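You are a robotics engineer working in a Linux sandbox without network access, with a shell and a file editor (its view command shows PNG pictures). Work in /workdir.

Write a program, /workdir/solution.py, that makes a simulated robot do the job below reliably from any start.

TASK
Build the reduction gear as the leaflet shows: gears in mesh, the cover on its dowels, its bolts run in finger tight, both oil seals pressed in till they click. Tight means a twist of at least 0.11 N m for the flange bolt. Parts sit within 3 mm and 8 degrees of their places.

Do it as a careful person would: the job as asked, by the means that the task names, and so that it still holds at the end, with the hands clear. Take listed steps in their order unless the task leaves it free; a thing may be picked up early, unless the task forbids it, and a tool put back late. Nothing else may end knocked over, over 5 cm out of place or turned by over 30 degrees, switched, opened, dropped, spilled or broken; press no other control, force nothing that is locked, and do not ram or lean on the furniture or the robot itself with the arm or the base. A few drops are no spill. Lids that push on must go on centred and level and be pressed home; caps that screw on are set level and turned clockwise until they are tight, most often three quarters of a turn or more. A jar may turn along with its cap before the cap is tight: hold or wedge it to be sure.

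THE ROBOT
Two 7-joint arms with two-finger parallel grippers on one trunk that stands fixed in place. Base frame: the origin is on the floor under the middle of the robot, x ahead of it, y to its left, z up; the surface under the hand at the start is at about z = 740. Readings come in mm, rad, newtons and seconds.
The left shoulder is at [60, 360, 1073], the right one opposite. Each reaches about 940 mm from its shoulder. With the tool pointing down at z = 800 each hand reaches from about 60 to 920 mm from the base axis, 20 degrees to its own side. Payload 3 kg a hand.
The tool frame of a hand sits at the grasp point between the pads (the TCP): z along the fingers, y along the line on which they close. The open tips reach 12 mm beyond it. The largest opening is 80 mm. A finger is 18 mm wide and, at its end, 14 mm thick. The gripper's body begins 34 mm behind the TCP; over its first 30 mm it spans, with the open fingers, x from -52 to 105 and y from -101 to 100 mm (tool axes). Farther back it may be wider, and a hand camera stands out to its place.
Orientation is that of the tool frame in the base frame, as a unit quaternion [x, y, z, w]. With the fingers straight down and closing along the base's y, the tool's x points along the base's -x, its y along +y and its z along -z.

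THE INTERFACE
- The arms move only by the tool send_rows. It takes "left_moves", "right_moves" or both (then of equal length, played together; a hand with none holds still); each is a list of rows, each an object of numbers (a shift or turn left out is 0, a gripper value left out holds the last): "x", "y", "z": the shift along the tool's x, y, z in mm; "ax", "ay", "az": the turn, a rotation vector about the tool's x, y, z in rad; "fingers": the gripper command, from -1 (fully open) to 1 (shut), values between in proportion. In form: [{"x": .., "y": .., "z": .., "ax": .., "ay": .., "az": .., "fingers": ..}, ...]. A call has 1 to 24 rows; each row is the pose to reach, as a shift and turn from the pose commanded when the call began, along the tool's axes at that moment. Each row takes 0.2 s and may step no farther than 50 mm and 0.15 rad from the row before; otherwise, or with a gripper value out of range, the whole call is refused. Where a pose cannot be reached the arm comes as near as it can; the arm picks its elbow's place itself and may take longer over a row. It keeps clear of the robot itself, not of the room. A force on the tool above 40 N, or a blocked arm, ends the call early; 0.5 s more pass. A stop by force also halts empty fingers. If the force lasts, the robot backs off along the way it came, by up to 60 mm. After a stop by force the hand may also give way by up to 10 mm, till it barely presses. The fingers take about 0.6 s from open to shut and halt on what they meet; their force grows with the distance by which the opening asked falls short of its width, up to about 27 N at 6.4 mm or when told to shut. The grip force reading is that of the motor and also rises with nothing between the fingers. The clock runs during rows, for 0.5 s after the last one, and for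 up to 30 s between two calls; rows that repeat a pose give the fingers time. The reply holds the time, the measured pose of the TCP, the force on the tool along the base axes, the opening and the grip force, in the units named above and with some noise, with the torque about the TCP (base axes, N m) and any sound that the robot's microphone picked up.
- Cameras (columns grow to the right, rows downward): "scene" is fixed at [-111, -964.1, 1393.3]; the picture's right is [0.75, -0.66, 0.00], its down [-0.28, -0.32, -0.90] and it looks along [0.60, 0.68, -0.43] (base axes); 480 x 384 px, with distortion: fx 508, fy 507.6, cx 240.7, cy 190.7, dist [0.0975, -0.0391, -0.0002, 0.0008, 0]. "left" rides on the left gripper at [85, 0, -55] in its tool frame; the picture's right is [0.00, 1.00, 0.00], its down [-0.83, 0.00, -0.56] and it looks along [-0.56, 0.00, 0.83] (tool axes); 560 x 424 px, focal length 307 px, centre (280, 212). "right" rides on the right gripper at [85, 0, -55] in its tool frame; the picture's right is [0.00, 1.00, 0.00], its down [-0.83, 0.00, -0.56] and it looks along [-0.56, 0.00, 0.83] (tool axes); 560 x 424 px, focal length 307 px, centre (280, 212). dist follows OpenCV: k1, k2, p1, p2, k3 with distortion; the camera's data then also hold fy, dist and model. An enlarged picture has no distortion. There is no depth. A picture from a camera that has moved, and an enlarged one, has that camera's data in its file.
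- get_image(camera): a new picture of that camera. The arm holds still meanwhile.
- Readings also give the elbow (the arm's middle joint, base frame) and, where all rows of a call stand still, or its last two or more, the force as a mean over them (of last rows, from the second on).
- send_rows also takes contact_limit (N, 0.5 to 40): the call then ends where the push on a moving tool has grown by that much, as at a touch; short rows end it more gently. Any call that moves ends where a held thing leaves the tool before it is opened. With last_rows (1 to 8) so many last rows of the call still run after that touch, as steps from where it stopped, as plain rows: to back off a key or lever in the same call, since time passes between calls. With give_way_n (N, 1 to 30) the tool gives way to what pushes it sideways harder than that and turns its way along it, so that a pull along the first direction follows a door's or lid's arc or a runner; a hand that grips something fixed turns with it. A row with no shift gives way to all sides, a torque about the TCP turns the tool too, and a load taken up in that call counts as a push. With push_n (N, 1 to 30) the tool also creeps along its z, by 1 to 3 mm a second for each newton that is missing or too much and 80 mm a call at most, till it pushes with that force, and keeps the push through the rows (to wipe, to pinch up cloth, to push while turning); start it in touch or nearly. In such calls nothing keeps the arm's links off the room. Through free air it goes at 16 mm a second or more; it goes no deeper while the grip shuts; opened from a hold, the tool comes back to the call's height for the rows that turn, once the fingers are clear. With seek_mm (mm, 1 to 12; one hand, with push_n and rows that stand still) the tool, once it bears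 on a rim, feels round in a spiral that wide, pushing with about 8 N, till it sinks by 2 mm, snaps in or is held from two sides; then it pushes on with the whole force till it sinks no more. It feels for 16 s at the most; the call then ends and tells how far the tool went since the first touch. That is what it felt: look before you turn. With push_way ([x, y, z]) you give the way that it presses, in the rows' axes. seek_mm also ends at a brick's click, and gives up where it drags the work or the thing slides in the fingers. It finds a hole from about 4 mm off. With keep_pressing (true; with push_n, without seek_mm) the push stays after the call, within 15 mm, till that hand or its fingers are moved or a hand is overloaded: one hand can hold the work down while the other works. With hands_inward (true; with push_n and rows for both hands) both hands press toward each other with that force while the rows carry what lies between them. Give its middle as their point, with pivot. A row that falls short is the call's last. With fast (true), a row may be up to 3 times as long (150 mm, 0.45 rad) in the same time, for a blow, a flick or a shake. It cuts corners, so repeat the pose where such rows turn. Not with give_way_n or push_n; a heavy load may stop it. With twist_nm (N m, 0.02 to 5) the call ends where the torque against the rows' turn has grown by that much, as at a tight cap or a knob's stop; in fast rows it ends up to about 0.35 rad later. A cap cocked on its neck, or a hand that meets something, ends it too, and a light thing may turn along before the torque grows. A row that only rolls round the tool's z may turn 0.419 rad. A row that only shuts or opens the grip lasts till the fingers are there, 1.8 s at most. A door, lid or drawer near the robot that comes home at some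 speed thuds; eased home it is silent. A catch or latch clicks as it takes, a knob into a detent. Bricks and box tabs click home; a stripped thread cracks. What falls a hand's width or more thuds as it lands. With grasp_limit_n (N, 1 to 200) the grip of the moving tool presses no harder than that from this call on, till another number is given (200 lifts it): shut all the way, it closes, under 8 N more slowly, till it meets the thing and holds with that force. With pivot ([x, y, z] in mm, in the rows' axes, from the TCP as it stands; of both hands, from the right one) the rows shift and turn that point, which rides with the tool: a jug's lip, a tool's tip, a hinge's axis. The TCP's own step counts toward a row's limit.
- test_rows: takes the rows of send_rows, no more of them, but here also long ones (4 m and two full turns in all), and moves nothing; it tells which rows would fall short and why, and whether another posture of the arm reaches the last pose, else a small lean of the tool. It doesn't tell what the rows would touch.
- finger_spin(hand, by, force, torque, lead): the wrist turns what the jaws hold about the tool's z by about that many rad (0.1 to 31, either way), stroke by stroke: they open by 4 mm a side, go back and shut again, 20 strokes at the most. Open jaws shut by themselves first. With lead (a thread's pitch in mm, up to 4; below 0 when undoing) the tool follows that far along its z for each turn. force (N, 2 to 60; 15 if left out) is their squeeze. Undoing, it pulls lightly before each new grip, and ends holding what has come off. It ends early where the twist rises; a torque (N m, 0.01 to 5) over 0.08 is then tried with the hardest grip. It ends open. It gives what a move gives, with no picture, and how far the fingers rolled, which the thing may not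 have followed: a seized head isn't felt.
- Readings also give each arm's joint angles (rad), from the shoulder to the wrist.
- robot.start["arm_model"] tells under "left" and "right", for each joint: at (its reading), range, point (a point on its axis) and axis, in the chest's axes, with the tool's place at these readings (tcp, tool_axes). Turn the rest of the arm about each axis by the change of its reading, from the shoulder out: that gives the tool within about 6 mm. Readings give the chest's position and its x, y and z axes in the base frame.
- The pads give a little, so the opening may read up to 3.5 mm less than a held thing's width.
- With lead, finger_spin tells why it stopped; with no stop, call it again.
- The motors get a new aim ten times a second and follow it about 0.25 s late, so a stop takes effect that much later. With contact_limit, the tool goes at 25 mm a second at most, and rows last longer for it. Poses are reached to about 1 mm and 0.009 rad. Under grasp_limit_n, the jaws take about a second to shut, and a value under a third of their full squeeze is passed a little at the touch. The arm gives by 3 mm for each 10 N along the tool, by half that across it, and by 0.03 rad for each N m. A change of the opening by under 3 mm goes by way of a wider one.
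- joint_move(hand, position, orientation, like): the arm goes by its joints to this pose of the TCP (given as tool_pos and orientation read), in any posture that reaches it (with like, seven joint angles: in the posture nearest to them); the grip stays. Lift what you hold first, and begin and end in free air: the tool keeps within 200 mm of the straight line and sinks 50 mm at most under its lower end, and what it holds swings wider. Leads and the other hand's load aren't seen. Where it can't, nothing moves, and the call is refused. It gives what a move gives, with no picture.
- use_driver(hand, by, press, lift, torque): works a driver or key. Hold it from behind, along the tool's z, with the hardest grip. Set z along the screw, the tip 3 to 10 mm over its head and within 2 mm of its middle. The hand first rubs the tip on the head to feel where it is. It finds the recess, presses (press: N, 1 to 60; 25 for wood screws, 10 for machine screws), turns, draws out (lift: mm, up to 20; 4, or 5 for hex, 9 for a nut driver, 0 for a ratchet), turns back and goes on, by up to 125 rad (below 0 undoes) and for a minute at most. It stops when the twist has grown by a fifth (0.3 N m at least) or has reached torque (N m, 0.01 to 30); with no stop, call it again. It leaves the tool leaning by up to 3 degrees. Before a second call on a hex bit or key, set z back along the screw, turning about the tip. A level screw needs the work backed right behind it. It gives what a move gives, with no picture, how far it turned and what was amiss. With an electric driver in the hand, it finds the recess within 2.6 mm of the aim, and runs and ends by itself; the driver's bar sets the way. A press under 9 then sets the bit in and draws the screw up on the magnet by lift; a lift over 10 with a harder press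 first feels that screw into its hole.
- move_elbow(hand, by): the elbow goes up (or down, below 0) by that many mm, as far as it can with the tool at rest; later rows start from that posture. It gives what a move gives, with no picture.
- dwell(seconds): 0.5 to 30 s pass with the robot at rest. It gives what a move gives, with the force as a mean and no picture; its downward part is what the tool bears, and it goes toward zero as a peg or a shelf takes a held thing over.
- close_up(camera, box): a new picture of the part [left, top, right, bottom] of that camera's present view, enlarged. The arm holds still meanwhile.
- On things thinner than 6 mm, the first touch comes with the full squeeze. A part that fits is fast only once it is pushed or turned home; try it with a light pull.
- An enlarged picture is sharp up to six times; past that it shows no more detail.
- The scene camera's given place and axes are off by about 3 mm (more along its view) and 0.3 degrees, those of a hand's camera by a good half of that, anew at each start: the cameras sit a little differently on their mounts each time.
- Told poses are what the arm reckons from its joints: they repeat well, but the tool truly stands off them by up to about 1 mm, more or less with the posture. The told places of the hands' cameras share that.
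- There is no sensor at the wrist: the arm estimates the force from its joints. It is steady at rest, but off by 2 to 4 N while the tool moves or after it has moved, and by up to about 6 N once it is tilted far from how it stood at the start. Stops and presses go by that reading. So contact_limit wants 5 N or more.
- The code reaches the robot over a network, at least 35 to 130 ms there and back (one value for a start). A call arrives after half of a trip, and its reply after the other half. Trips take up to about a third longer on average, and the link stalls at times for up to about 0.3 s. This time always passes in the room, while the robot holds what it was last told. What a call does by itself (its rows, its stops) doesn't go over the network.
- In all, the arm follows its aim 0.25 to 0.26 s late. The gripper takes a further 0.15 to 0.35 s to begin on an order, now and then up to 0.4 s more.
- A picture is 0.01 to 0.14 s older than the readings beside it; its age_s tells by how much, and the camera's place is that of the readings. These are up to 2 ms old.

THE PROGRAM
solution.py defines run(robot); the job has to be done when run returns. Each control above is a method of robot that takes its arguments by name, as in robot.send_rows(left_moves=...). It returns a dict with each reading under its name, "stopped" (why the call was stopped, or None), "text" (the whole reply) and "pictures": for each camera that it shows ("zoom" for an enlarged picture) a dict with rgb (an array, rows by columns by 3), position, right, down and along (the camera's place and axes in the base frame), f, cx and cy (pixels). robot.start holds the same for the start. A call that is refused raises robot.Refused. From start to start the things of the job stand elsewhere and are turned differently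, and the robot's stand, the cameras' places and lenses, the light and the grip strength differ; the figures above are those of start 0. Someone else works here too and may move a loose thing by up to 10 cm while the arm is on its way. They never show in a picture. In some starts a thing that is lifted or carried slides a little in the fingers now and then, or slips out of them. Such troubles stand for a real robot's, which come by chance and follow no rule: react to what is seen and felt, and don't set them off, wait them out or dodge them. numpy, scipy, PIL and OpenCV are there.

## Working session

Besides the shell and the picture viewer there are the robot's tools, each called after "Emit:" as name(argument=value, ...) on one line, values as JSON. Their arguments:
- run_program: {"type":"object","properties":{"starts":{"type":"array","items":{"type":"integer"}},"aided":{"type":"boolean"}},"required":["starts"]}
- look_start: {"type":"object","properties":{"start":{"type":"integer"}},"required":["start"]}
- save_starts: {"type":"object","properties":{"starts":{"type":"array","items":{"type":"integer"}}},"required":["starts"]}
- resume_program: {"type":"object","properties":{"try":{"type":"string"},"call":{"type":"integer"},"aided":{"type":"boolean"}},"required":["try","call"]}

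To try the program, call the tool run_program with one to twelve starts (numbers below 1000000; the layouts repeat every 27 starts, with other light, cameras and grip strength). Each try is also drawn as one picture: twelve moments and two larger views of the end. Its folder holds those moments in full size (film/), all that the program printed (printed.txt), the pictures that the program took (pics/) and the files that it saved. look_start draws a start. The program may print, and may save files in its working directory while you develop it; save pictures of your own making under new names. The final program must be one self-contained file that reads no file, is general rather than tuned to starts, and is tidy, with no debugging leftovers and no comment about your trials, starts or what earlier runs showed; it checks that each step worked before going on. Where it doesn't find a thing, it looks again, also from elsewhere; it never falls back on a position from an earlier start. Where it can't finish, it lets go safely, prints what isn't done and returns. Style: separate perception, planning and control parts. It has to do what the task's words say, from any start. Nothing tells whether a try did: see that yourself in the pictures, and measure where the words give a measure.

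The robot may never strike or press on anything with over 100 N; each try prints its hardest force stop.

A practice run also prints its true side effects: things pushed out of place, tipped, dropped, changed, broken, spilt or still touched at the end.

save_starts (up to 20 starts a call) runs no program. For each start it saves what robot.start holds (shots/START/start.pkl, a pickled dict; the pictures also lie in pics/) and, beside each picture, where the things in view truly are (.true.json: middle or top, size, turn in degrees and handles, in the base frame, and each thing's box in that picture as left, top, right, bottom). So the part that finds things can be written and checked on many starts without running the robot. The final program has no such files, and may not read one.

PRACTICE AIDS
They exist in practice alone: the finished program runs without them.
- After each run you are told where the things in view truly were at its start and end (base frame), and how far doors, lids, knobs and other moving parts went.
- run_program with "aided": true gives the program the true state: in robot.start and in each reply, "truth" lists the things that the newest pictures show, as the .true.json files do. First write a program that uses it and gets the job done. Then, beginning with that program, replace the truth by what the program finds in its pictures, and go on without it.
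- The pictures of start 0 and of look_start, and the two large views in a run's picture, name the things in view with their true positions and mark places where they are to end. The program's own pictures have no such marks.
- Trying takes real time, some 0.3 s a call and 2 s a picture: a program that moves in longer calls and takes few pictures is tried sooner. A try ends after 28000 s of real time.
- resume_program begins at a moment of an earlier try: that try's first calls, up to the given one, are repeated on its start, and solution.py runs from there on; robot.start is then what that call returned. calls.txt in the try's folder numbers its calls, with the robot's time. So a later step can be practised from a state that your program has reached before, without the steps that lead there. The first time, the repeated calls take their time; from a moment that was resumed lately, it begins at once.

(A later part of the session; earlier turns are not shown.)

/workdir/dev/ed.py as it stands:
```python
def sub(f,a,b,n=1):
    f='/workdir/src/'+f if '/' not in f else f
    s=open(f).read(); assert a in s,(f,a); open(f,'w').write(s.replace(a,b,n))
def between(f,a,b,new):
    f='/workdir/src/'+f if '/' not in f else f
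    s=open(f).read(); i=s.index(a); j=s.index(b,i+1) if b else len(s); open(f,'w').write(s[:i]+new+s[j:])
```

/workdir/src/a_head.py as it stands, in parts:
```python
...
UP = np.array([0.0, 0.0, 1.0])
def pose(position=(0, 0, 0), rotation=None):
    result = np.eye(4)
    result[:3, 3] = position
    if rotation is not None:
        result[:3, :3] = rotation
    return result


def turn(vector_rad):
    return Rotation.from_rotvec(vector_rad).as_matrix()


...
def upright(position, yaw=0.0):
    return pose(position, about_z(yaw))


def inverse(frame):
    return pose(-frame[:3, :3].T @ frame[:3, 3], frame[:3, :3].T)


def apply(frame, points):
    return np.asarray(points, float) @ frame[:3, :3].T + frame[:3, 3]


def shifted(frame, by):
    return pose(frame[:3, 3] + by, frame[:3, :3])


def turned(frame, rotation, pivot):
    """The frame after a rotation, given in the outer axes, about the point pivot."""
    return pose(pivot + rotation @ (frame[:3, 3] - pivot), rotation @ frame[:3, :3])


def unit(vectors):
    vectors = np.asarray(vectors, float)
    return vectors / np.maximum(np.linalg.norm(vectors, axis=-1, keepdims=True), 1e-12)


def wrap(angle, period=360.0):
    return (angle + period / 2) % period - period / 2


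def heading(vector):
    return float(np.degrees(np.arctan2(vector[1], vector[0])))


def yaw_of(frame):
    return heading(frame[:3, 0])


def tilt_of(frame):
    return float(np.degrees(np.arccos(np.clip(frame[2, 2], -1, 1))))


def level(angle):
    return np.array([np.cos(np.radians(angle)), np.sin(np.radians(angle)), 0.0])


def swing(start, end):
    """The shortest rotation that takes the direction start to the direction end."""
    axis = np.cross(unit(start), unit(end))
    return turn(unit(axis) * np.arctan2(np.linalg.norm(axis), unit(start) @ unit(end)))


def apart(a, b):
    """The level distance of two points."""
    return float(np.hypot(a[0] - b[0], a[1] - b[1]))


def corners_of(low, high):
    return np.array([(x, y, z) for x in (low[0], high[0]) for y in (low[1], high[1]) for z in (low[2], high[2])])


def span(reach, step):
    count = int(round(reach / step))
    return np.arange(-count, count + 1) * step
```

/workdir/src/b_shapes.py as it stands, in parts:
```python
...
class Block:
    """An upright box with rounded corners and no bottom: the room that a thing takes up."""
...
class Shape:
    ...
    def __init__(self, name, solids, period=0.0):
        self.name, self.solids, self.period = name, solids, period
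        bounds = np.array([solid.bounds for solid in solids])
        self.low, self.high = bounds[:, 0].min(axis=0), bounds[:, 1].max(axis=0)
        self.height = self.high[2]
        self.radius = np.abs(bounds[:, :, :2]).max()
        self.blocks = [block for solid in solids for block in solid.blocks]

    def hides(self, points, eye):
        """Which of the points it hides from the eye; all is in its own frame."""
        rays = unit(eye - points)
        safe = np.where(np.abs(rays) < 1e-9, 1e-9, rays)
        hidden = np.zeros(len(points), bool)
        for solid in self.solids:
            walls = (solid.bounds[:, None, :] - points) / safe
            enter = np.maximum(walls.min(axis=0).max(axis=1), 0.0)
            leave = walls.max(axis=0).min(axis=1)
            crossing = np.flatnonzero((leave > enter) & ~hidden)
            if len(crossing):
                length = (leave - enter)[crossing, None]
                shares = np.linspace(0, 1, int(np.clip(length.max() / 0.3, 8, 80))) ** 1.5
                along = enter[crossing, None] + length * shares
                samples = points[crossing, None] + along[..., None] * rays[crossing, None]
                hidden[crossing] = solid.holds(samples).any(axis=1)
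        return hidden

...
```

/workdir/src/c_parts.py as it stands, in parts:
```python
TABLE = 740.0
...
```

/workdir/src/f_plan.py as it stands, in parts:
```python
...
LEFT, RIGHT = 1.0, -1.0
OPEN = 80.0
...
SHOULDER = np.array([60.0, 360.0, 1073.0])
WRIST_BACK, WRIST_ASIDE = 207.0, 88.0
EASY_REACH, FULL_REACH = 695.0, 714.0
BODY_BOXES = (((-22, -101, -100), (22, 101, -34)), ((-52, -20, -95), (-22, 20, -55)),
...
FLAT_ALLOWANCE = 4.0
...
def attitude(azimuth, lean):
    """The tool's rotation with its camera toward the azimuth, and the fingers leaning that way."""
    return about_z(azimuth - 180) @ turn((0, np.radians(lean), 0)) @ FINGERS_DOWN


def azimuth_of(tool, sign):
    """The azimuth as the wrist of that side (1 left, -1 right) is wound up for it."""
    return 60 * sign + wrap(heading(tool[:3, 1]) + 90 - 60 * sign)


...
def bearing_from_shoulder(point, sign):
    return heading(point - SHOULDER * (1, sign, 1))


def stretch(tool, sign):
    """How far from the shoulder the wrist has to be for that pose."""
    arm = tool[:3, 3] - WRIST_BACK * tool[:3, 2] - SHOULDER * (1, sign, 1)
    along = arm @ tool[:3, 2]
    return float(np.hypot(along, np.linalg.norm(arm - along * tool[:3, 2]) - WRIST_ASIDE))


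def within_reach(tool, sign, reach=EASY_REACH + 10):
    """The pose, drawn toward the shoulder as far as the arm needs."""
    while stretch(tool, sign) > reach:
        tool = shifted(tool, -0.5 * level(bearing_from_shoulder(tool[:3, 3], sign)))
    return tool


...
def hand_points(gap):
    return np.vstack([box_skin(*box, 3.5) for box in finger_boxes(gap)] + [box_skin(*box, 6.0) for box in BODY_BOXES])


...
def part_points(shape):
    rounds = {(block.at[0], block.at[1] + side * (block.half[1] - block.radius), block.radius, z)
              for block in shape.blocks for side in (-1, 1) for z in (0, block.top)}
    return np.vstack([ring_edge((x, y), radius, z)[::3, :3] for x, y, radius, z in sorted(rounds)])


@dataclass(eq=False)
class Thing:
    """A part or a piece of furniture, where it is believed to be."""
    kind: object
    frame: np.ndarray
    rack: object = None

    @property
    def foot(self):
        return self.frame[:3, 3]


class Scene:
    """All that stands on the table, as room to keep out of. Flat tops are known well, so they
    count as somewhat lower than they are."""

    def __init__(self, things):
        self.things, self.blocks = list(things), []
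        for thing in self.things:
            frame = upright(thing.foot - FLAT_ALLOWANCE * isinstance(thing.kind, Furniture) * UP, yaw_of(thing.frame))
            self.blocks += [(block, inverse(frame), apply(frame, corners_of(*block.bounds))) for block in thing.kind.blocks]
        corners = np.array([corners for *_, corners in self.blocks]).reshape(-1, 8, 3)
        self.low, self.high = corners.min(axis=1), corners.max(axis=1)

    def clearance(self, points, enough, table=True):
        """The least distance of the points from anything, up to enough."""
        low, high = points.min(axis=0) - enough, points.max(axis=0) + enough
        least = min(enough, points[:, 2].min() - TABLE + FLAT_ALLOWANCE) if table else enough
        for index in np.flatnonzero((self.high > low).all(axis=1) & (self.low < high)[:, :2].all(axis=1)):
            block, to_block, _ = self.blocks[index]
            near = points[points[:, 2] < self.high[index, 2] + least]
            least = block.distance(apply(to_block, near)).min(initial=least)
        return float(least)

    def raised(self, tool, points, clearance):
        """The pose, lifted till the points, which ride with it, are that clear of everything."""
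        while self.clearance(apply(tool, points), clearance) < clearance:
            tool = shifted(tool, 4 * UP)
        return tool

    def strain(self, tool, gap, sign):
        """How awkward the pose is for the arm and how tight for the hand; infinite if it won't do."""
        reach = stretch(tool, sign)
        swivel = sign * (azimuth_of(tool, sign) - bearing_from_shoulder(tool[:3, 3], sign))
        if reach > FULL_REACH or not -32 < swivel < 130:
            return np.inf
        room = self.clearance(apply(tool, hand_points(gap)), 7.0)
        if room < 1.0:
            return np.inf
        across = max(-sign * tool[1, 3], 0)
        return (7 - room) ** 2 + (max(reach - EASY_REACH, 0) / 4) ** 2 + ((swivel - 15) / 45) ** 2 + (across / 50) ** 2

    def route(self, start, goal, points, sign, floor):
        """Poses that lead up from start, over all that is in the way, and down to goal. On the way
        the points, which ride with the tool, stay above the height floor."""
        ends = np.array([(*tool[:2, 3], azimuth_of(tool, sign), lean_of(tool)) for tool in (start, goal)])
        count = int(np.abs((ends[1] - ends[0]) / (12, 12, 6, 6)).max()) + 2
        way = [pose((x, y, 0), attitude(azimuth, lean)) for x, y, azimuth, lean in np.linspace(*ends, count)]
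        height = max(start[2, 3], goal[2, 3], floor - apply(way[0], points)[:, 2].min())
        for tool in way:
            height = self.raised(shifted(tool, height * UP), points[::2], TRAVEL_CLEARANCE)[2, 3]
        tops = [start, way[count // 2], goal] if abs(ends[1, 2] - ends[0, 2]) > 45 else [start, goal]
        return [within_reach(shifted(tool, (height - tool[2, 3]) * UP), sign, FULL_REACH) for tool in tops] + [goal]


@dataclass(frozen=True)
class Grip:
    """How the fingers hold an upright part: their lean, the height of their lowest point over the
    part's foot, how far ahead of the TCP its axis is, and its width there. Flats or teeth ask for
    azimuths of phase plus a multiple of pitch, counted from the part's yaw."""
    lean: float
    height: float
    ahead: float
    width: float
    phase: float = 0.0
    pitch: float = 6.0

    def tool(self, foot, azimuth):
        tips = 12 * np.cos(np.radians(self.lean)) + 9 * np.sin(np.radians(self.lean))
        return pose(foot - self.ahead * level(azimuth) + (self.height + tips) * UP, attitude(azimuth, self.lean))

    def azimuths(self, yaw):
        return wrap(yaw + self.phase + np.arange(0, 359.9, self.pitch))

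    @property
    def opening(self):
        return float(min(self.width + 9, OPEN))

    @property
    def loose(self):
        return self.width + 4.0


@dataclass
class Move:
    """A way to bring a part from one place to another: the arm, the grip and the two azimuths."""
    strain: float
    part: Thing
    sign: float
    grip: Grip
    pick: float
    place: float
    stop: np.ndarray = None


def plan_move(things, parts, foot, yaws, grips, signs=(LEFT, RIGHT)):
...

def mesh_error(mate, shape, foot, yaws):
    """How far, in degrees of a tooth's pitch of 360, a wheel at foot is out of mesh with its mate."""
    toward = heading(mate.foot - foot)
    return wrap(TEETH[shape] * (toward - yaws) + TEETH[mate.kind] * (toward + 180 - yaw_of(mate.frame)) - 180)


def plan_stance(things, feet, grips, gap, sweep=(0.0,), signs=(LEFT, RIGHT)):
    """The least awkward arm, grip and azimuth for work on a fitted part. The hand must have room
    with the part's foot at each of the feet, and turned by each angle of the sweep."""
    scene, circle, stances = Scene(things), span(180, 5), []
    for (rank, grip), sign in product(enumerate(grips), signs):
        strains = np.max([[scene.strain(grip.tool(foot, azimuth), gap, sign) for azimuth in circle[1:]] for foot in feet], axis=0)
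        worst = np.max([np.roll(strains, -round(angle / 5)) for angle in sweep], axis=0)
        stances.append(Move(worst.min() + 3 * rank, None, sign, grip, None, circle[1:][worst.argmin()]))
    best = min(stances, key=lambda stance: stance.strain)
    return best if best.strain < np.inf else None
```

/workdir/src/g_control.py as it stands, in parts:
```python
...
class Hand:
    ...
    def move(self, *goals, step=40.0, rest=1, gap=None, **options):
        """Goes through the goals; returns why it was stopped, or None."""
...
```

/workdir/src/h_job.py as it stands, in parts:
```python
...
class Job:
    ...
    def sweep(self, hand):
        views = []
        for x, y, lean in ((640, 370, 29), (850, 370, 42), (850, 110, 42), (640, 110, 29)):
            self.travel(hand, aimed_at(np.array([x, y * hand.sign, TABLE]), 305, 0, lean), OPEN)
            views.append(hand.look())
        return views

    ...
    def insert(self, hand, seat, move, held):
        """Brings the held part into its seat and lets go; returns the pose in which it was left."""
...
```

View /workdir/dev/a.png

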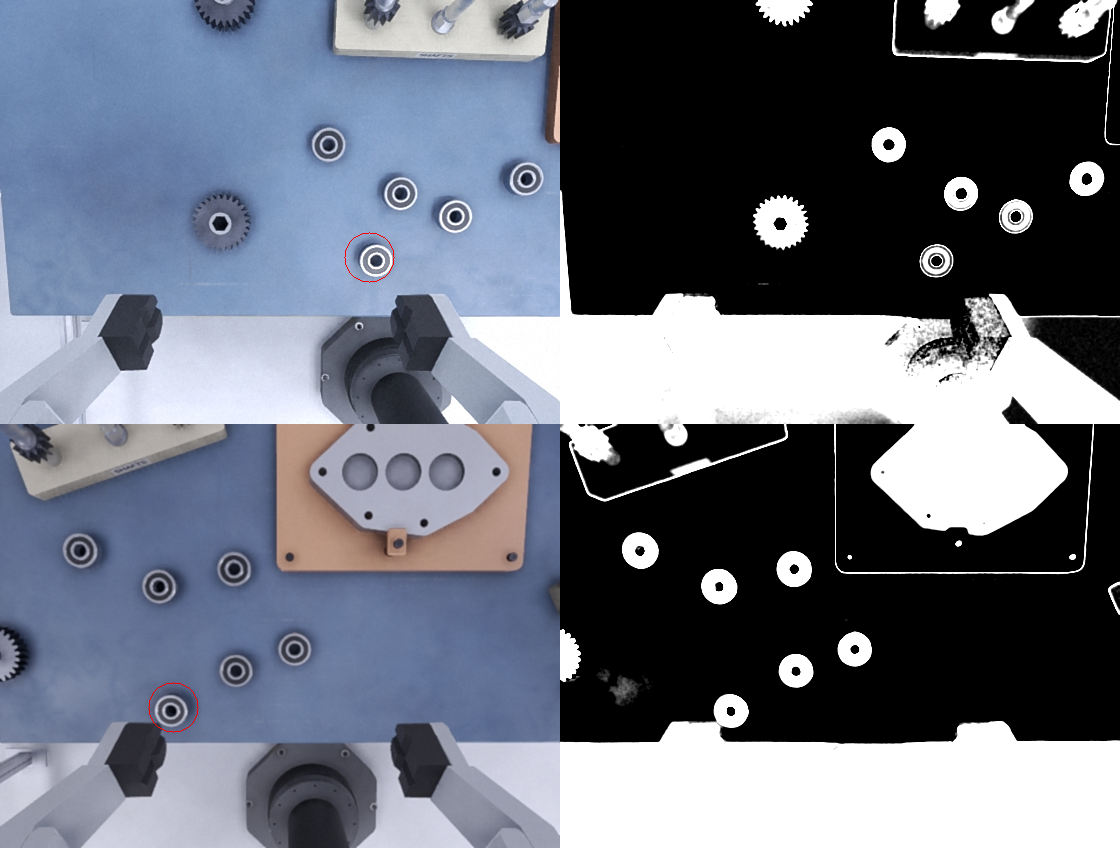

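```bash
cd /workdir && for n in 28 34 29; do echo "#### $n"; sed -n '/== output seal/,$p' runs/027_start$n/log.txt | cut -c1-200; done; sed -n '/== far bolt/,/== output seal/p' runs/027_start28/log.txt | cut -c1-200; grep -h -o "heard: [a-z, ]*" runs/027*/log.txt | sort | uniq -c
```

```text
#### 28
== output seal
  615 move left z 175.5 err [-3.68 -1.75 -0.25] F [-0.3 -1.5  1.6] T [0.19, -0.21, 0.26] gap 18.9 {}
  v0617_88 standing seal 0.75 [-177.41 -266.48  -23.88] yaw -0.1 tilt [ 0.02 -0.1 ]
  plan right strain 23.2 lean 15 pick -6 place 52
  620 lower err [-0.2  -0.05 -0.07] F [ 0.2 -0.1 -0.4]
  621 gap 0 -> 25.2 gf 6.5 F [-0.2 -0.6 -0.7]
  v0624_89 held seal 0.71 moved [-0.27  0.13 -0.06] turned [0.28 0.05 0.  ] gap 25.2
  v0625_90 refine output shaft 0.85 [  0.19 -37.72  -4.55] yaw 22.5 tilt [ 0.04 -0.08]
  629 lower err [ 0.54 -0.46 -0.32] F [-0.4 -1.2 -0.3]
  630 gap 30.0 -> 30.2 gf 0.0 F [ 0.4  0.7 -0.1]
  v0632_91 best seal 0.65 [  0.11 -37.65  58.48] yaw 57.9 tilt [-0.17 -0.17]
stance Move(strain=np.float64(2.1842155654601867), part=None, sign=-1.0, grip=Grip(lean=8, height=np.float64(10.0), ahead=np.float64(-7.242335407153348), width=15, phase=0.0, pitch=6.0), pick=None, pl
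  636 lower err [0.25 0.78 1.14] F [1.1 2.6 0. ]
    [637 send_rows t=1202.1] heard: snap | stopped in row 2 (right hand): touch
  637 lower err [-0.25  0.08  2.24] F [1.8 1.5 0.8]
  638 lower err [-0.25  0.18  2.24] F [1.  1.  2.5]
  639 lower err [-0.15  0.18  2.14] F [-3.4 -0.6  6.8]
  640 lower err [-0.05  0.18  2.14] F [-5.1 -1.2  8.4]
  641 lower err [0.05 0.28 2.14] F [-5.8 -1.3 10.4]
  642 move right z 103.7 err [ 0.52 -0.09 -5.24] F [ 0.1  0.2 -0.8] T [0.06, -0.06, 0.04] gap 16.2 {}
  v0643_92 best seal 0.69 [ -0.03 -38.16  57.38] yaw 0.0 tilt [-0.14  0.05]
STATE s19 call 644 t 1208.8 wall 2193
== input seal
  v0646_93 standing seal 0.76 [-173.63 -324.31  -23.92] yaw -0.1 tilt [-0.02 -0.06]
  plan right strain 23.2 lean 15 pick -12 place 40
  649 lower err [ 0.52 -0.2   0.19] F [ 2.5  0.9 -3.6]
  650 gap 0 -> 25.0 gf 6.9 F [ 2.1  1.1 -2.8]
  v0653_94 held seal 0.72 moved [-0.07  0.15  0.05] turned [0.18 0.   0.  ] gap 25.0
  v0654_95 refine long pinion shaft 0.78 [ 0.4  38.35 -4.6 ] yaw 43.1 tilt [-0.06 -0.21]
  658 lower err [-0.46 -0.16 -0.22] F [ 0.8 -2.1 -0.2]
  659 gap 30.0 -> 30.0 gf 0.0 F [ 1.7 -1.7 -1.3]
  v0661_96 best seal 0.52 [ 0.37 38.39 58.79] yaw 51.6 tilt [-0.5   1.26]
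stance Move(strain=np.float64(1.973898722670555), part=None, sign=1.0, grip=Grip(lean=8, height=np.float64(10.0), ahead=np.float64(-7.242335407153348), width=15, phase=0.0, pitch=6.0), pick=None, plac
  666 lower err [ 0.19 -0.03  1.78] F [-1.9 -3.1  5.7]
    [667 send_rows t=1243.4] heard: snap | stopped in row 2 (left hand): touch
  667 lower err [0.49 0.07 2.88] F [-2.2 -1.7  2.5]
  668 lower err [ 0.59 -0.03  2.88] F [-3.4 -1.9  6.5]
  669 lower err [0.49 0.07 2.88] F [-1.9 -3.2  8.1]
  670 lower err [0.49 0.07 2.88] F [-1.7 -3.3 10. ]
  671 lower err [ 0.49 -0.03  2.88] F [-2.3 -0.9 12.4]
  672 move left z 101.4 err [-1.3   0.09 -7.75] F [-0.4 -2.4 -1.6] T [0.27, -0.02, 0.05] gap 15.9 {}
  v0673_97 best seal 0.43 [ 0.84 38.77 56.51] yaw -0.1 tilt [-0.77  1.39]
STATE s20 call 674 t 1250.1 wall 2269
#### 34
== output seal
  v0624_86 standing seal 0.75 [-122.67 -411.99  -23.69] yaw 0.0 tilt [ 0.02 -0.06]
  plan right strain 23.2 lean 15 pick -18 place 52
  627 lower err [ 0.26 -0.11 -0.05] F [-0.9 -0.1  1.7]
  628 gap 0 -> 25.2 gf 6.6 F [-1.   0.8  1.2]
  v0631_87 held seal 0.70 moved [ 0.07 -0.06 -0.15] turned [ 0.08 -0.07  0.  ] gap 25.2
  v0632_88 refine output shaft 0.80 [  0.64 -38.06  -4.73] yaw -16.6 tilt [-0.02 -0.15]
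  636 lower err [ 0.25  0.19 -0.23] F [0.4 0.8 1.1]
  637 gap 30.0 -> 30.0 gf 0.2 F [ 0.5  1.1 -0.9]
  v0639_89 best seal 0.26 [  0.26 -38.27  58.28] yaw 70.0 tilt [ 0.91 -1.  ]
stance Move(strain=np.float64(2.474520276358516), part=None, sign=-1.0, grip=Grip(lean=8, height=np.float64(10.0), ahead=np.float64(-7.242335407153348), width=15, phase=0.0, pitch=6.0), pick=None, pla
    [643 send_rows t=1236.1] heard: snap
  643 lower err [0.24 0.42 0.25] F [-1.1  1.   3.5]
  644 lower err [0.24 0.52 2.15] F [-2.  -0.4  6. ]
  645 lower err [0.24 0.42 2.15] F [-2.3  0.3  8.7]
  646 lower err [0.34 0.42 2.15] F [-2.5 -0.2  9.2]
  647 lower err [0.24 0.32 2.15] F [-0.3  0.2  9.9]
  648 lower err [0.34 0.32 2.15] F [-1.8  0.  12.4]
  649 move right z 102.3 err [-0.87 -1.27 -6.64] F [-0.7 -0.2  0.7] T [0.15, -0.08, -0.06] gap 15.9 {}
  v0650_90 best seal 0.69 [  0.12 -38.15  57.  ] yaw -0.0 tilt [0.09 0.04]
STATE s19 call 651 t 1243.6 wall 2308
== input seal
  652 move right z 27.3 err [ 0.38 -1.85 -3.92] F [-0.3  1.1  0. ] T [-0.01, -0.02, -0.07] gap 79.9 {}
  v0653_91 standing seal 0.32 [-187.96 -185.4   -23.7 ] yaw 0.0 tilt [-0.08 -0.08]
input seal: the seal is not where it was
  654 gap 80.0 -> 79.9 gf 0.1 F [1.2 1.6 0.1]
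  v0665_92 standing seal 0.73 [-187.17 -185.24  -23.88] yaw 0.0 tilt [ 0.05 -0.02]
  plan right strain 23.3 lean 15 pick 0 place 40
  668 lower err [-0.5  -0.02 -0.32] F [-0.8  0.4 -0.6]
  669 gap 0 -> 25.2 gf 5.6 F [0.9 1.2 1.1]
  v0672_93 held seal 0.69 moved [ 0.17 -0.11 -0.06] turned [0.21 0.22 0.  ] gap 25.2
  v0673_94 refine long pinion shaft 0.74 [ 0.21 38.9  -4.54] yaw -25.2 tilt [-0.07 -0.16]
  677 lower err [-0.27  0.23  0.31] F [-1.4  0.3  0.9]
  678 gap 30.0 -> 30.3 gf 0.0 F [1.6 0.6 1.1]
  v0680_95 best seal 0.48 [ 0.07 38.91 59.21] yaw 40.1 tilt [-1.05  0.86]
stance Move(strain=np.float64(2.4180813991501378), part=None, sign=1.0, grip=Grip(lean=8, height=np.float64(10.0), ahead=np.float64(-7.242335407153348), width=15, phase=0.0, pitch=6.0), pick=None, pla
    [685 send_rows t=1295.1] heard: snap | stopped in row 5 (left hand): touch
  685 lower err [0.26 0.07 1.21] F [-0.6  0.8  0.8]
  686 lower err [ 0.26 -0.03  3.21] F [-2.3  1.6  4.9]
  687 lower err [ 0.26 -0.03  3.21] F [-4.1  2.6  8.1]
  688 lower err [ 0.26 -0.03  3.21] F [-1.7  2.3 10.1]
  689 lower err [ 0.26 -0.03  3.21] F [-3.3  2.9 13.4]
  690 lower err [ 0.36 -0.03  3.21] F [-4.4  3.3 16.3]
    [691 send_rows t=1301.4] heard: pop
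  691 move left z 99.5 err [ -0.76  -0.11 -10.12] F [-0.3  0.4 -0.5] T [-0.07, -0.01, 0.14] gap 16.3 {}
  v0692_96 best seal 0.42 [ 0.89 38.45 58.76] yaw 0.1 tilt [-0.55  2.14]
STATE s20 call 693 t 1302.6 wall 2412
#### 29
== output seal
  v0593_80 standing seal 0.65 [-207.45 -174.82  -23.74] yaw 0.1 tilt [ 0.06 -0.05]
  plan right strain 23.2 lean 15 pick 6 place 52
  596 lower err [ 0.25  0.28 -0.21] F [ 1.2 -0.1 -0.1]
  597 gap 0 -> 25.1 gf 7.6 F [2.2 0.1 0.1]
  v0600_81 held seal 0.63 moved [ 0.23 -0.07 -0.07] turned [ 0.04  0.   -0.  ] gap 25.1
  v0601_82 refine output shaft 0.74 [  0.04 -38.08  -4.53] yaw 23.2 tilt [-0.03 -0.1 ]
  605 lower err [ 0.1  -0.28 -0.55] F [0.8 0.6 0.9]
  606 gap 30.0 -> 30.1 gf 0.0 F [0.4 0.3 1.2]
  v0608_83 best seal 0.21 [ -0.27 -38.22  58.41] yaw 46.0 tilt [-0.64 -0.81]
stance Move(strain=np.float64(2.369413113261533), part=None, sign=-1.0, grip=Grip(lean=8, height=np.float64(10.0), ahead=np.float64(-7.242335407153348), width=15, phase=0.0, pitch=6.0), pick=None, pla
    [612 send_rows t=1187.0] heard: snap
  612 lower err [ 0.19 -0.31  0.46] F [0.8 0.6 2.4]
  613 lower err [ 0.19 -0.21  2.46] F [-1.5 -1.5  6.8]
  614 lower err [ 0.19 -0.21  2.46] F [ 0.4 -0.6  7.5]
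  615 lower err [ 0.19 -0.21  2.46] F [-0.9 -0.8 10.7]
  616 lower err [ 0.19 -0.21  2.46] F [-1.6 -1.4 12.3]
  617 lower err [ 0.19 -0.21  2.46] F [-2.2 -1.9 14.3]
  618 move right z 101.0 err [-0.82  1.32 -8.12] F [ 0.2  2.  -2.2] T [-0.26, -0.03, -0.02] gap 16.1 {}
  v0619_84 best seal 0.63 [ -0.22 -38.53  57.8 ] yaw 0.0 tilt [-0.21 -0.03]
STATE s19 call 620 t 1194.7 wall 2209
== input seal
  v0622_85 standing seal 0.67 [-228.45 -314.89  -23.48] yaw 0.1 tilt [-0.04 -0.06]
  plan right strain 23.2 lean 15 pick -12 place 40
  625 lower err [0.   0.12 0.41] F [ 1.4 -0.1  0.3]
  626 gap 0 -> 25.1 gf 4.7 F [ 1.  -0.8  0.3]
  v0629_86 held seal 0.63 moved [ 0.15 -0.09  0.29] turned [ 0.07 -0.06 -0.  ] gap 25.1
  v0630_87 refine long pinion shaft 0.70 [ 0.15 38.26 -4.56] yaw 18.2 tilt [-0.14 -0.11]
  634 lower err [-0.39 -0.32 -0.26] F [ 2.   0.9 -0.3]
  635 gap 30.0 -> 30.1 gf 0.1 F [2.  1.  0.5]
  v0637_88 best seal 0.25 [-0.37 38.22 58.52] yaw 52.0 tilt [ 1.07 -1.23]
stance Move(strain=np.float64(2.75381137006549), part=None, sign=1.0, grip=Grip(lean=8, height=np.float64(10.0), ahead=np.float64(-7.242335407153348), width=15, phase=0.0, pitch=6.0), pick=None, place
    [642 send_rows t=1229.4] heard: snap | stopped in row 5 (left hand): touch
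  642 lower err [-0.14 -0.58  0.71] F [-1.2 -0.9  2.7]
  643 lower err [ 0.06 -0.78  2.61] F [-3.5 -1.2  6.4]
  644 lower err [ 0.16 -0.78  2.61] F [-4.2 -1.1  8.3]
  645 lower err [ 0.06 -0.78  2.61] F [-1.8 -1.5 10.3]
  646 lower err [ 0.16 -0.78  2.61] F [-2.8 -2.8 11.9]
  647 lower err [ 0.16 -0.78  2.61] F [-3.7 -2.1 14.6]
  648 move left z 101.8 err [-0.44  2.09 -7.75] F [ 0.8 -0.7  1.6] T [0.02, 0.01, 0.08] gap 16.4 {}
  v0649_89 best seal 0.25 [-1.01 38.81 54.91] yaw -0.0 tilt [-0.05 -0.17]
STATE s20 call 650 t 1237.2 wall 2291
== far bolt
  v0528_82 standing bolt 0.89 [ -66.52 -322.75  -19.86] yaw 5.8 tilt [ 0.08 -0.01]
  plan right strain 50.4 lean 28 pick -24 place 12
  531 lower err [ 0.24 -0.45  0.27] F [ 3.1  1.  -0.6]
  532 gap 0 -> 12.1 gf 33.1 F [ 2.   0.8 -0.9]
  v0535_83 held bolt 0.63 moved [-0.47  0.16 -1.09] turned [ 0.15 -0.04  0.08] gap 12.0
  v0536_84 refine cover 0.82 [0.36 0.01 0.87] yaw 0.2 tilt [ 0.02 -0.01]
  540 lower err [ 0.38 -0.82 -0.21] F [ 0.5  0.  -1.2]
  541 gap 17.0 -> 16.9 gf 0.1 F [ 0.4 -0.4 -0.9]
  v0543_85 best bolt 0.65 [37.8  29.99  0.14] yaw 41.7 tilt [ 0.11 -0.03]
stance Move(strain=np.float64(30.844556491134107), part=None, sign=1.0, grip=Grip(lean=20, height=61.5, ahead=0, width=13, phase=90, pitch=60), pick=None, place=np.int64(-20), stop=None)
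  v0546_86 best bolt 0.63 [38.6  30.28  0.57] yaw 41.6 tilt [ 0.1  -0.02]
  549 lower err [ 0.2   0.59 -0.75] F [-0.8 -2.9  2.9]
    0 False 12.1 [-2.  -3.   0.4] [0.11, -0.14, 0.13] [ 0.2  -0.31 -0.23]
    8 False 12.1 [ 2.1 -5.1  2.5] [0.1, -0.11, 0.0] [ 0.1  -0.61  0.03]
    16 False 12.1 [-0.7 -1.   2.2] [0.01, -0.19, -0.01] [-0.2  -0.11 -0.6 ]
    24 False 12.1 [-5.   0.4  0. ] [-0.05, -0.02, 0.29] [-0.5   0.39 -0.23]
    [606 send_rows t=1157.0] stopped in row 10 (left hand): the torque grew by the amount asked; the commanded pose is now the measured one
  606 move left z 70.5 err [-0.1  -0.01  0.1 ] F [-2.9  0.2  1.5] T [0.07, -0.36, 0.35] gap 12.1 {'twist_nm': 0.3}
    28 False 12.1 [-2.9  0.2  1.5] [0.07, -0.36, 0.35] [-0.1  -0.01  0.1 ]
  v0608_87 best bolt 0.59 [38.5  29.89 -5.5 ] yaw 42.0 tilt [ 0.14 -0.08]
  611 lower err [-0.11 -0.31  0.49] F [-0.9 -1.4  2.2]
    [612 send_rows t=1165.8] stopped in row 4 (left hand): the torque grew by the amount asked; the commanded pose is now the measured one
  612 move left z 70.9 err [-0.01  0.19  0.65] F [-1.2 -0.9  1.3] T [0.19, -0.38, 0.31] gap 12.7 {'twist_nm': 0.3}
    0 True 12.7 [-1.2 -0.9  1.3] [0.19, -0.38, 0.31] [-0.01  0.19  0.65]
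STATE s18 call 614 t 1168.8 wall 2116
== output seal
      1 heard: pop
      5 heard: snap
      5 heard: snap 
```

```bash
cd /workdir && cp -r src src_027 && python - <<'E'
import sys; sys.path.insert(0,'dev')
from ed import *
# ---------- geometry
sub('a_head.py','''def level(angle):''','''def lies(frame):
    return tilt_of(frame) > 45


def level(angle):''')
sub('a_head.py','''def apart(a, b):''','''def levelled(frame):
    """The frame, turned about its origin till its axis is plumb or, if it lies, level."""
    axis = level(heading(frame[:3, 2])) if lies(frame) else UP
    return turned(frame, swing(frame[:3, 2], axis), frame[:3, 3])


def apart(a, b):''')
sub('b_shapes.py','''        self.blocks = [block for solid in solids for block in solid.blocks]
''','''        self.middle = UP * self.height / 2
        self.blocks = [block for solid in solids for block in solid.blocks]
''')
sub('b_shapes.py','''    def hides(self, points, eye):''','''    def resting(self, place, frame):
        """The pose with the frame's attitude in which it rests on a level top, its middle over place."""
        rotation = levelled(frame)[:3, :3]
        middle = place + (self.radius * UP if lies(frame) else self.middle)
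        return pose(middle - rotation @ self.middle, rotation)

    def hides(self, points, eye):''')

between('f_plan.py','def stretch(tool, sign):','def within_reach','''def wrist_place(tool, sign):
    """Where the wrist has to be for that pose, seen from the shoulder."""
    flange = tool[:3, 3] - WRIST_BACK * tool[:3, 2] - SHOULDER * (1, sign, 1)
    return flange - WRIST_ASIDE * unit(flange - (flange @ tool[:3, 2]) * tool[:3, 2])


def stretch(tool, sign):
    return float(np.linalg.norm(wrist_place(tool, sign)))


def wrist_bend(tool, sign):
    """How far the hand is bent away from the forearm's line; below 0 where it is bent backward."""
    wrist = wrist_place(tool, sign)
    length = np.linalg.norm(wrist)
    at_wrist = np.arccos(np.clip((FOREARM ** 2 + length ** 2 - UPPER_ARM ** 2) / (2 * FOREARM * length), -1, 1))
    aside = unit(np.cross(UP, wrist))
    forearm = turn(aside * (at_wrist + FOREARM_KINK_RAD)) @ unit(wrist)
    down, across = tool[:3, 2] @ np.cross(aside, forearm), abs(tool[:3, 2] @ aside)
    bend = np.degrees(np.arccos(np.clip(tool[:3, 2] @ forearm, -1, 1)))
    return float(bend if down > -0.5 * across else -bend)


''')
sub('f_plan.py','''WRIST_BACK, WRIST_ASIDE = 207.0, 88.0
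''','''UPPER_ARM, FOREARM, FOREARM_KINK_RAD = 326.6, 392.8, 0.21
WRIST_BACK, WRIST_ASIDE = 207.0, 88.0
''')
between('f_plan.py','@dataclass(eq=False)\nclass Thing','    def clearance','''@dataclass(eq=False)
class Thing:
    """A part or a piece of furniture, where it is believed to be. A stray one is not known to
    stand where it was laid out: it may rest on anything, at any tilt."""
    kind: object
    frame: np.ndarray
    rack: object = None
    stray: bool = False

    @property
    def foot(self):
        return self.frame[:3, 3]

    @property
    def middle(self):
        return apply(self.frame, self.kind.middle)

    def room(self):
        """The blocks that it takes up, and their frame. Flat tops are known well, so furniture
        counts as somewhat lower than it is; a lying part is a thin wall between the fingers."""
        if isinstance(self.kind, Furniture):
            return self.kind.blocks, shifted(self.frame, -FLAT_ALLOWANCE * UP)
        if lies(self.frame):
            top = self.kind.radius + abs(self.middle[2] - self.foot[2])
            return [Block((self.kind.height / 2, 3), 3, top)], upright(self.middle, heading(self.frame[:3, 2]))
        return self.kind.blocks, self.frame


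class Scene:
    """All that stands on the table, as room to keep out of."""

    def __init__(self, things):
        self.blocks = [(block, inverse(frame), apply(frame, corners_of(*block.bounds)))
                       for blocks, frame in (thing.room() for thing in things) for block in blocks]
        corners = np.array([corners for *_, corners in self.blocks]).reshape(-1, 8, 3)
        self.low, self.high = corners.min(axis=1), corners.max(axis=1)

''')
between('f_plan.py','    def strain(self','    def route','''    def strain(self, tool, gap, sign):
        """How awkward the pose is for the arm and how tight for the hand; infinite if it won't do."""
        reach = stretch(tool, sign)
        swivel = sign * (azimuth_of(tool, sign) - bearing_from_shoulder(tool[:3, 3], sign))
        if reach > FULL_REACH or not -32 < swivel < 205 or tool[2, 2] > -0.5:
            return np.inf
        room, bend = self.clearance(apply(tool, hand_points(gap)), 7.0), wrist_bend(tool, sign)
        if room < 1.0 or bend < -27:
            return np.inf
        across = max(-sign * tool[1, 3], 0)
        return ((7 - room) ** 2 + (max(reach - EASY_REACH, 0) / 4) ** 2 + (min(bend - 5, 0) / 4) ** 2
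                + ((swivel - 15) / 45) ** 2 + (across / 50) ** 2)

''')
between('f_plan.py','@dataclass(frozen=True)\nclass Grip','def mesh_error','''@dataclass(frozen=True)
class Grip:
    """How the fingers hold a part, told as if it stood upright: their lean, the height of their
    lowest point over its foot, how far ahead of the TCP its axis is, and its width there. Flats or
    teeth ask for azimuths of phase plus a multiple of pitch, counted from the part's yaw. To let
    go they open by slack, with the part higher than usual by early."""
    lean: float
    height: float
    ahead: float
    width: float
    phase: float = 0.0
    pitch: float = 6.0
    slack: float = 4.0
    early: float = 0.0

    @property
    def along(self):
        """The height of the TCP over the part's foot."""
        return self.height + tip_reach(self.lean)

    @property
    def opening(self):
        return float(min(self.width + 9, OPEN))

    @property
    def loose(self):
        return float(self.width + self.slack)

    def tool(self, frame, azimuth):
        local = pose(self.along * UP - self.ahead * level(azimuth), attitude(azimuth, self.lean))
        return pose(frame[:3, 3], swing(UP, frame[:3, 2])) @ local

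    def azimuths(self, frame):
        """A lying part can be taken only from its upper side."""
        if lies(frame):
            return [wrap(heading(frame[:3, 2]) + 180 * (self.lean < 0))]
        return wrap(yaw_of(frame) + self.phase + np.arange(0, 359.9, self.pitch))


def tip_reach(lean):
    """How far below the TCP the lowest corner of the fingertips is at that lean."""
    return 12 * np.cos(np.radians(lean)) + 9 * abs(np.sin(np.radians(lean)))


def side_grip(lean, at, sink, width, **options):
    """A grip across a lying part, at that distance from its foot, with the lowest corner of the
    fingertips lower than its axis by sink."""
    slant = 90 + lean if lean < 0 else lean - 90
    corner = np.sign(lean) * (12 * np.sin(np.radians(slant)) - 9 * np.cos(np.radians(slant))) * (slant > 30)
    return Grip(lean, at - corner - tip_reach(lean), np.sign(lean) * (tip_reach(slant) - sink), width, **options)


@dataclass
class Move:
    """A way to bring a part to the pose target: the arm, the grip and the tool's pose to pick it.
    A detour ends on the table."""
    strain: float
    part: Thing
    sign: float
    grip: Grip
    pick: np.ndarray
    target: np.ndarray
    detour: bool = False


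def plan_move(things, parts, foot, yaws, grips, signs=(LEFT, RIGHT)):
    """The least awkward way to stand one of the parts at foot, or None. yaws holds the yaws that
    it may have there and the cost of each, or is None where any will do."""
    here, circle, best = Scene(things), span(180, 4), None
    for (rank, grip), sign in product(enumerate(grips), signs):
        if best is not None and best.strain < 3 * rank + 4:
            break
        picks = [(here.strain(grip.tool(part.frame, azimuth), grip.opening, sign), azimuth, part)
                 for part in parts for azimuth in grip.azimuths(part.frame)]
        picks = [pick for pick in picks if pick[0] < np.inf]
        end = upright(foot + grip.early * UP, 0 if yaws is None else yaws[0][0])
        there = Scene([thing for thing in things if [thing] != parts] + [Thing(parts[0].kind, end)])
        strains = [min(there.strain(grip.tool(end, azimuth), grip.width + 6, sign), 1e4) for azimuth in circle if picks]
        for strain, pick, part in picks:
            free = yaws is None or lies(part.frame)
            places, costs = (circle, 0.0) if free else (wrap(pick + yaws[0] - yaw_of(part.frame)), yaws[1])
            totals = strain + np.interp(places, circle, strains) + costs + 3 * rank
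            if totals.min() < (200 if best is None else best.strain):
                tool = grip.tool(part.frame, pick)
                target = grip.tool(end, places[totals.argmin()]) @ inverse(tool) @ part.frame
                best = Move(totals.min(), part, sign, grip, tool, target)
    return best


def free_stops(things, part, twists):
    """Poses in which the part could rest on the table, well clear of all else; the nearest first."""
    scene, shape = Scene([thing for thing in things if thing is not part]), part.kind
    places = [np.array([x, y, TABLE]) for x in range(610, 836, 45) for y in range(-405, 406, 45)]
    for place, twist in product(sorted(places, key=lambda place: apart(place, part.foot)), twists):
        stop = shape.resting(place, upright(place, twist) @ part.frame)
        if scene.clearance(apply(stop, part_points(shape)), 20, table=False) == 20:
            yield stop


def plan_detour(things, part, grips, serves, signs=(LEFT, RIGHT)):
    """A move of the part to a place on the table, or None; serves tells whether it is of use there."""
    others = [thing for thing in things if thing is not part]
    here = Scene(things)
    picks = [(here.strain(tool, grip.opening, sign) + rank, sign, grip, tool)
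             for (rank, grip), sign in product(enumerate(grips), signs)
             for tool in (grip.tool(part.frame, azimuth) for azimuth in grip.azimuths(part.frame))]
    picks = sorted((pick for pick in picks if pick[0] < np.inf), key=lambda pick: pick[0])[:20]
    twists = sorted(span(180, 20)[1:] if lies(part.frame) else span(50, 25), key=abs)
    for stop in islice(free_stops(things, part, twists), 600 if lies(part.frame) else 150):
        there, change = Scene(others + [Thing(part.kind, stop)]), stop @ inverse(part.frame)
        moves = [Move(strain + there.strain(change @ tool, grip.width + 6, sign), part, sign, grip, tool, stop, True)
                 for strain, sign, grip, tool in picks]
        best = min(moves, key=lambda move: move.strain, default=None)
        if best is None:
            return None
        if best.strain < picks[0][0] + 45 and serves(others, Thing(part.kind, stop)):
            return best
    return None


''')
between('f_plan.py','def plan_stance',None,'''def plan_stance(things, feet, grips, gap, sweep=(0.0,)):
    """The least awkward arm, grip and azimuth for work on a fitted part, or None. The hand must
    have room with the part's foot at each of the feet, and turned by each angle of the sweep."""
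    scene, circle, best, least = Scene(things), span(180, 5)[1:], None, np.inf
    for (rank, grip), sign in product(enumerate(grips), (LEFT, RIGHT)):
        strains = np.max([[scene.strain(grip.tool(pose(foot), azimuth), gap, sign) for azimuth in circle]
                          for foot in feet], axis=0)
        worst = np.max([np.roll(strains, -round(angle / 5)) for angle in sweep], axis=0) + 3 * rank
        if worst.min() < least:
            best, least = (sign, grip, circle[worst.argmin()]), worst.min()
    return best
''')
E
sed -n 1,60p src/f_plan.py
```

```text
# ======================================================================================
# Planning
# ======================================================================================

LEFT, RIGHT = 1.0, -1.0
OPEN = 80.0
FINGERS_DOWN = np.diag([-1.0, 1.0, -1.0])
SHOULDER = np.array([60.0, 360.0, 1073.0])
UPPER_ARM, FOREARM, FOREARM_KINK_RAD = 326.6, 392.8, 0.21
WRIST_BACK, WRIST_ASIDE = 207.0, 88.0
EASY_REACH, FULL_REACH = 695.0, 714.0
BODY_BOXES = (((-22, -101, -100), (22, 101, -34)), ((-52, -20, -95), (-22, 20, -55)),
              ((62, -24, -80), (105, 24, -36)), ((22, -14, -105), (80, 14, -68)))
FLAT_ALLOWANCE = 4.0
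TRAVEL_CLEARANCE = 14.0


def attitude(azimuth, lean):
    """The tool's rotation with its camera toward the azimuth, and the fingers leaning that way."""
    return about_z(azimuth - 180) @ turn((0, np.radians(lean), 0)) @ FINGERS_DOWN


def azimuth_of(tool, sign):
    """The azimuth as the wrist of that side (1 left, -1 right) is wound up for it."""
    return 60 * sign + wrap(heading(tool[:3, 1]) + 90 - 60 * sign)


def lean_of(tool):
    return float(np.degrees(np.arctan2(tool[2, 0], -tool[2, 2])))


def aimed_at(point, distance, azimuth, lean):
    """The tool pose whose camera has the point in the middle of its picture."""
    rotation = attitude(azimuth, lean)
    return pose(point - rotation @ (CAMERA_MOUNT[:3, 3] + distance * CAMERA_MOUNT[:3, 2]), rotation)


def resting_pose(sign):
    return pose((620, 410 * sign, TABLE + 200), attitude(15 * sign, 5))


def bearing_from_shoulder(point, sign):
    return heading(point - SHOULDER * (1, sign, 1))


def wrist_place(tool, sign):
    """Where the wrist has to be for that pose, seen from the shoulder."""
    flange = tool[:3, 3] - WRIST_BACK * tool[:3, 2] - SHOULDER * (1, sign, 1)
    return flange - WRIST_ASIDE * unit(flange - (flange @ tool[:3, 2]) * tool[:3, 2])


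def stretch(tool, sign):
    return float(np.linalg.norm(wrist_place(tool, sign)))


def wrist_bend(tool, sign):
    """How far the hand is bent away from the forearm's line; below 0 where it is bent backward."""
    wrist = wrist_place(tool, sign)
```

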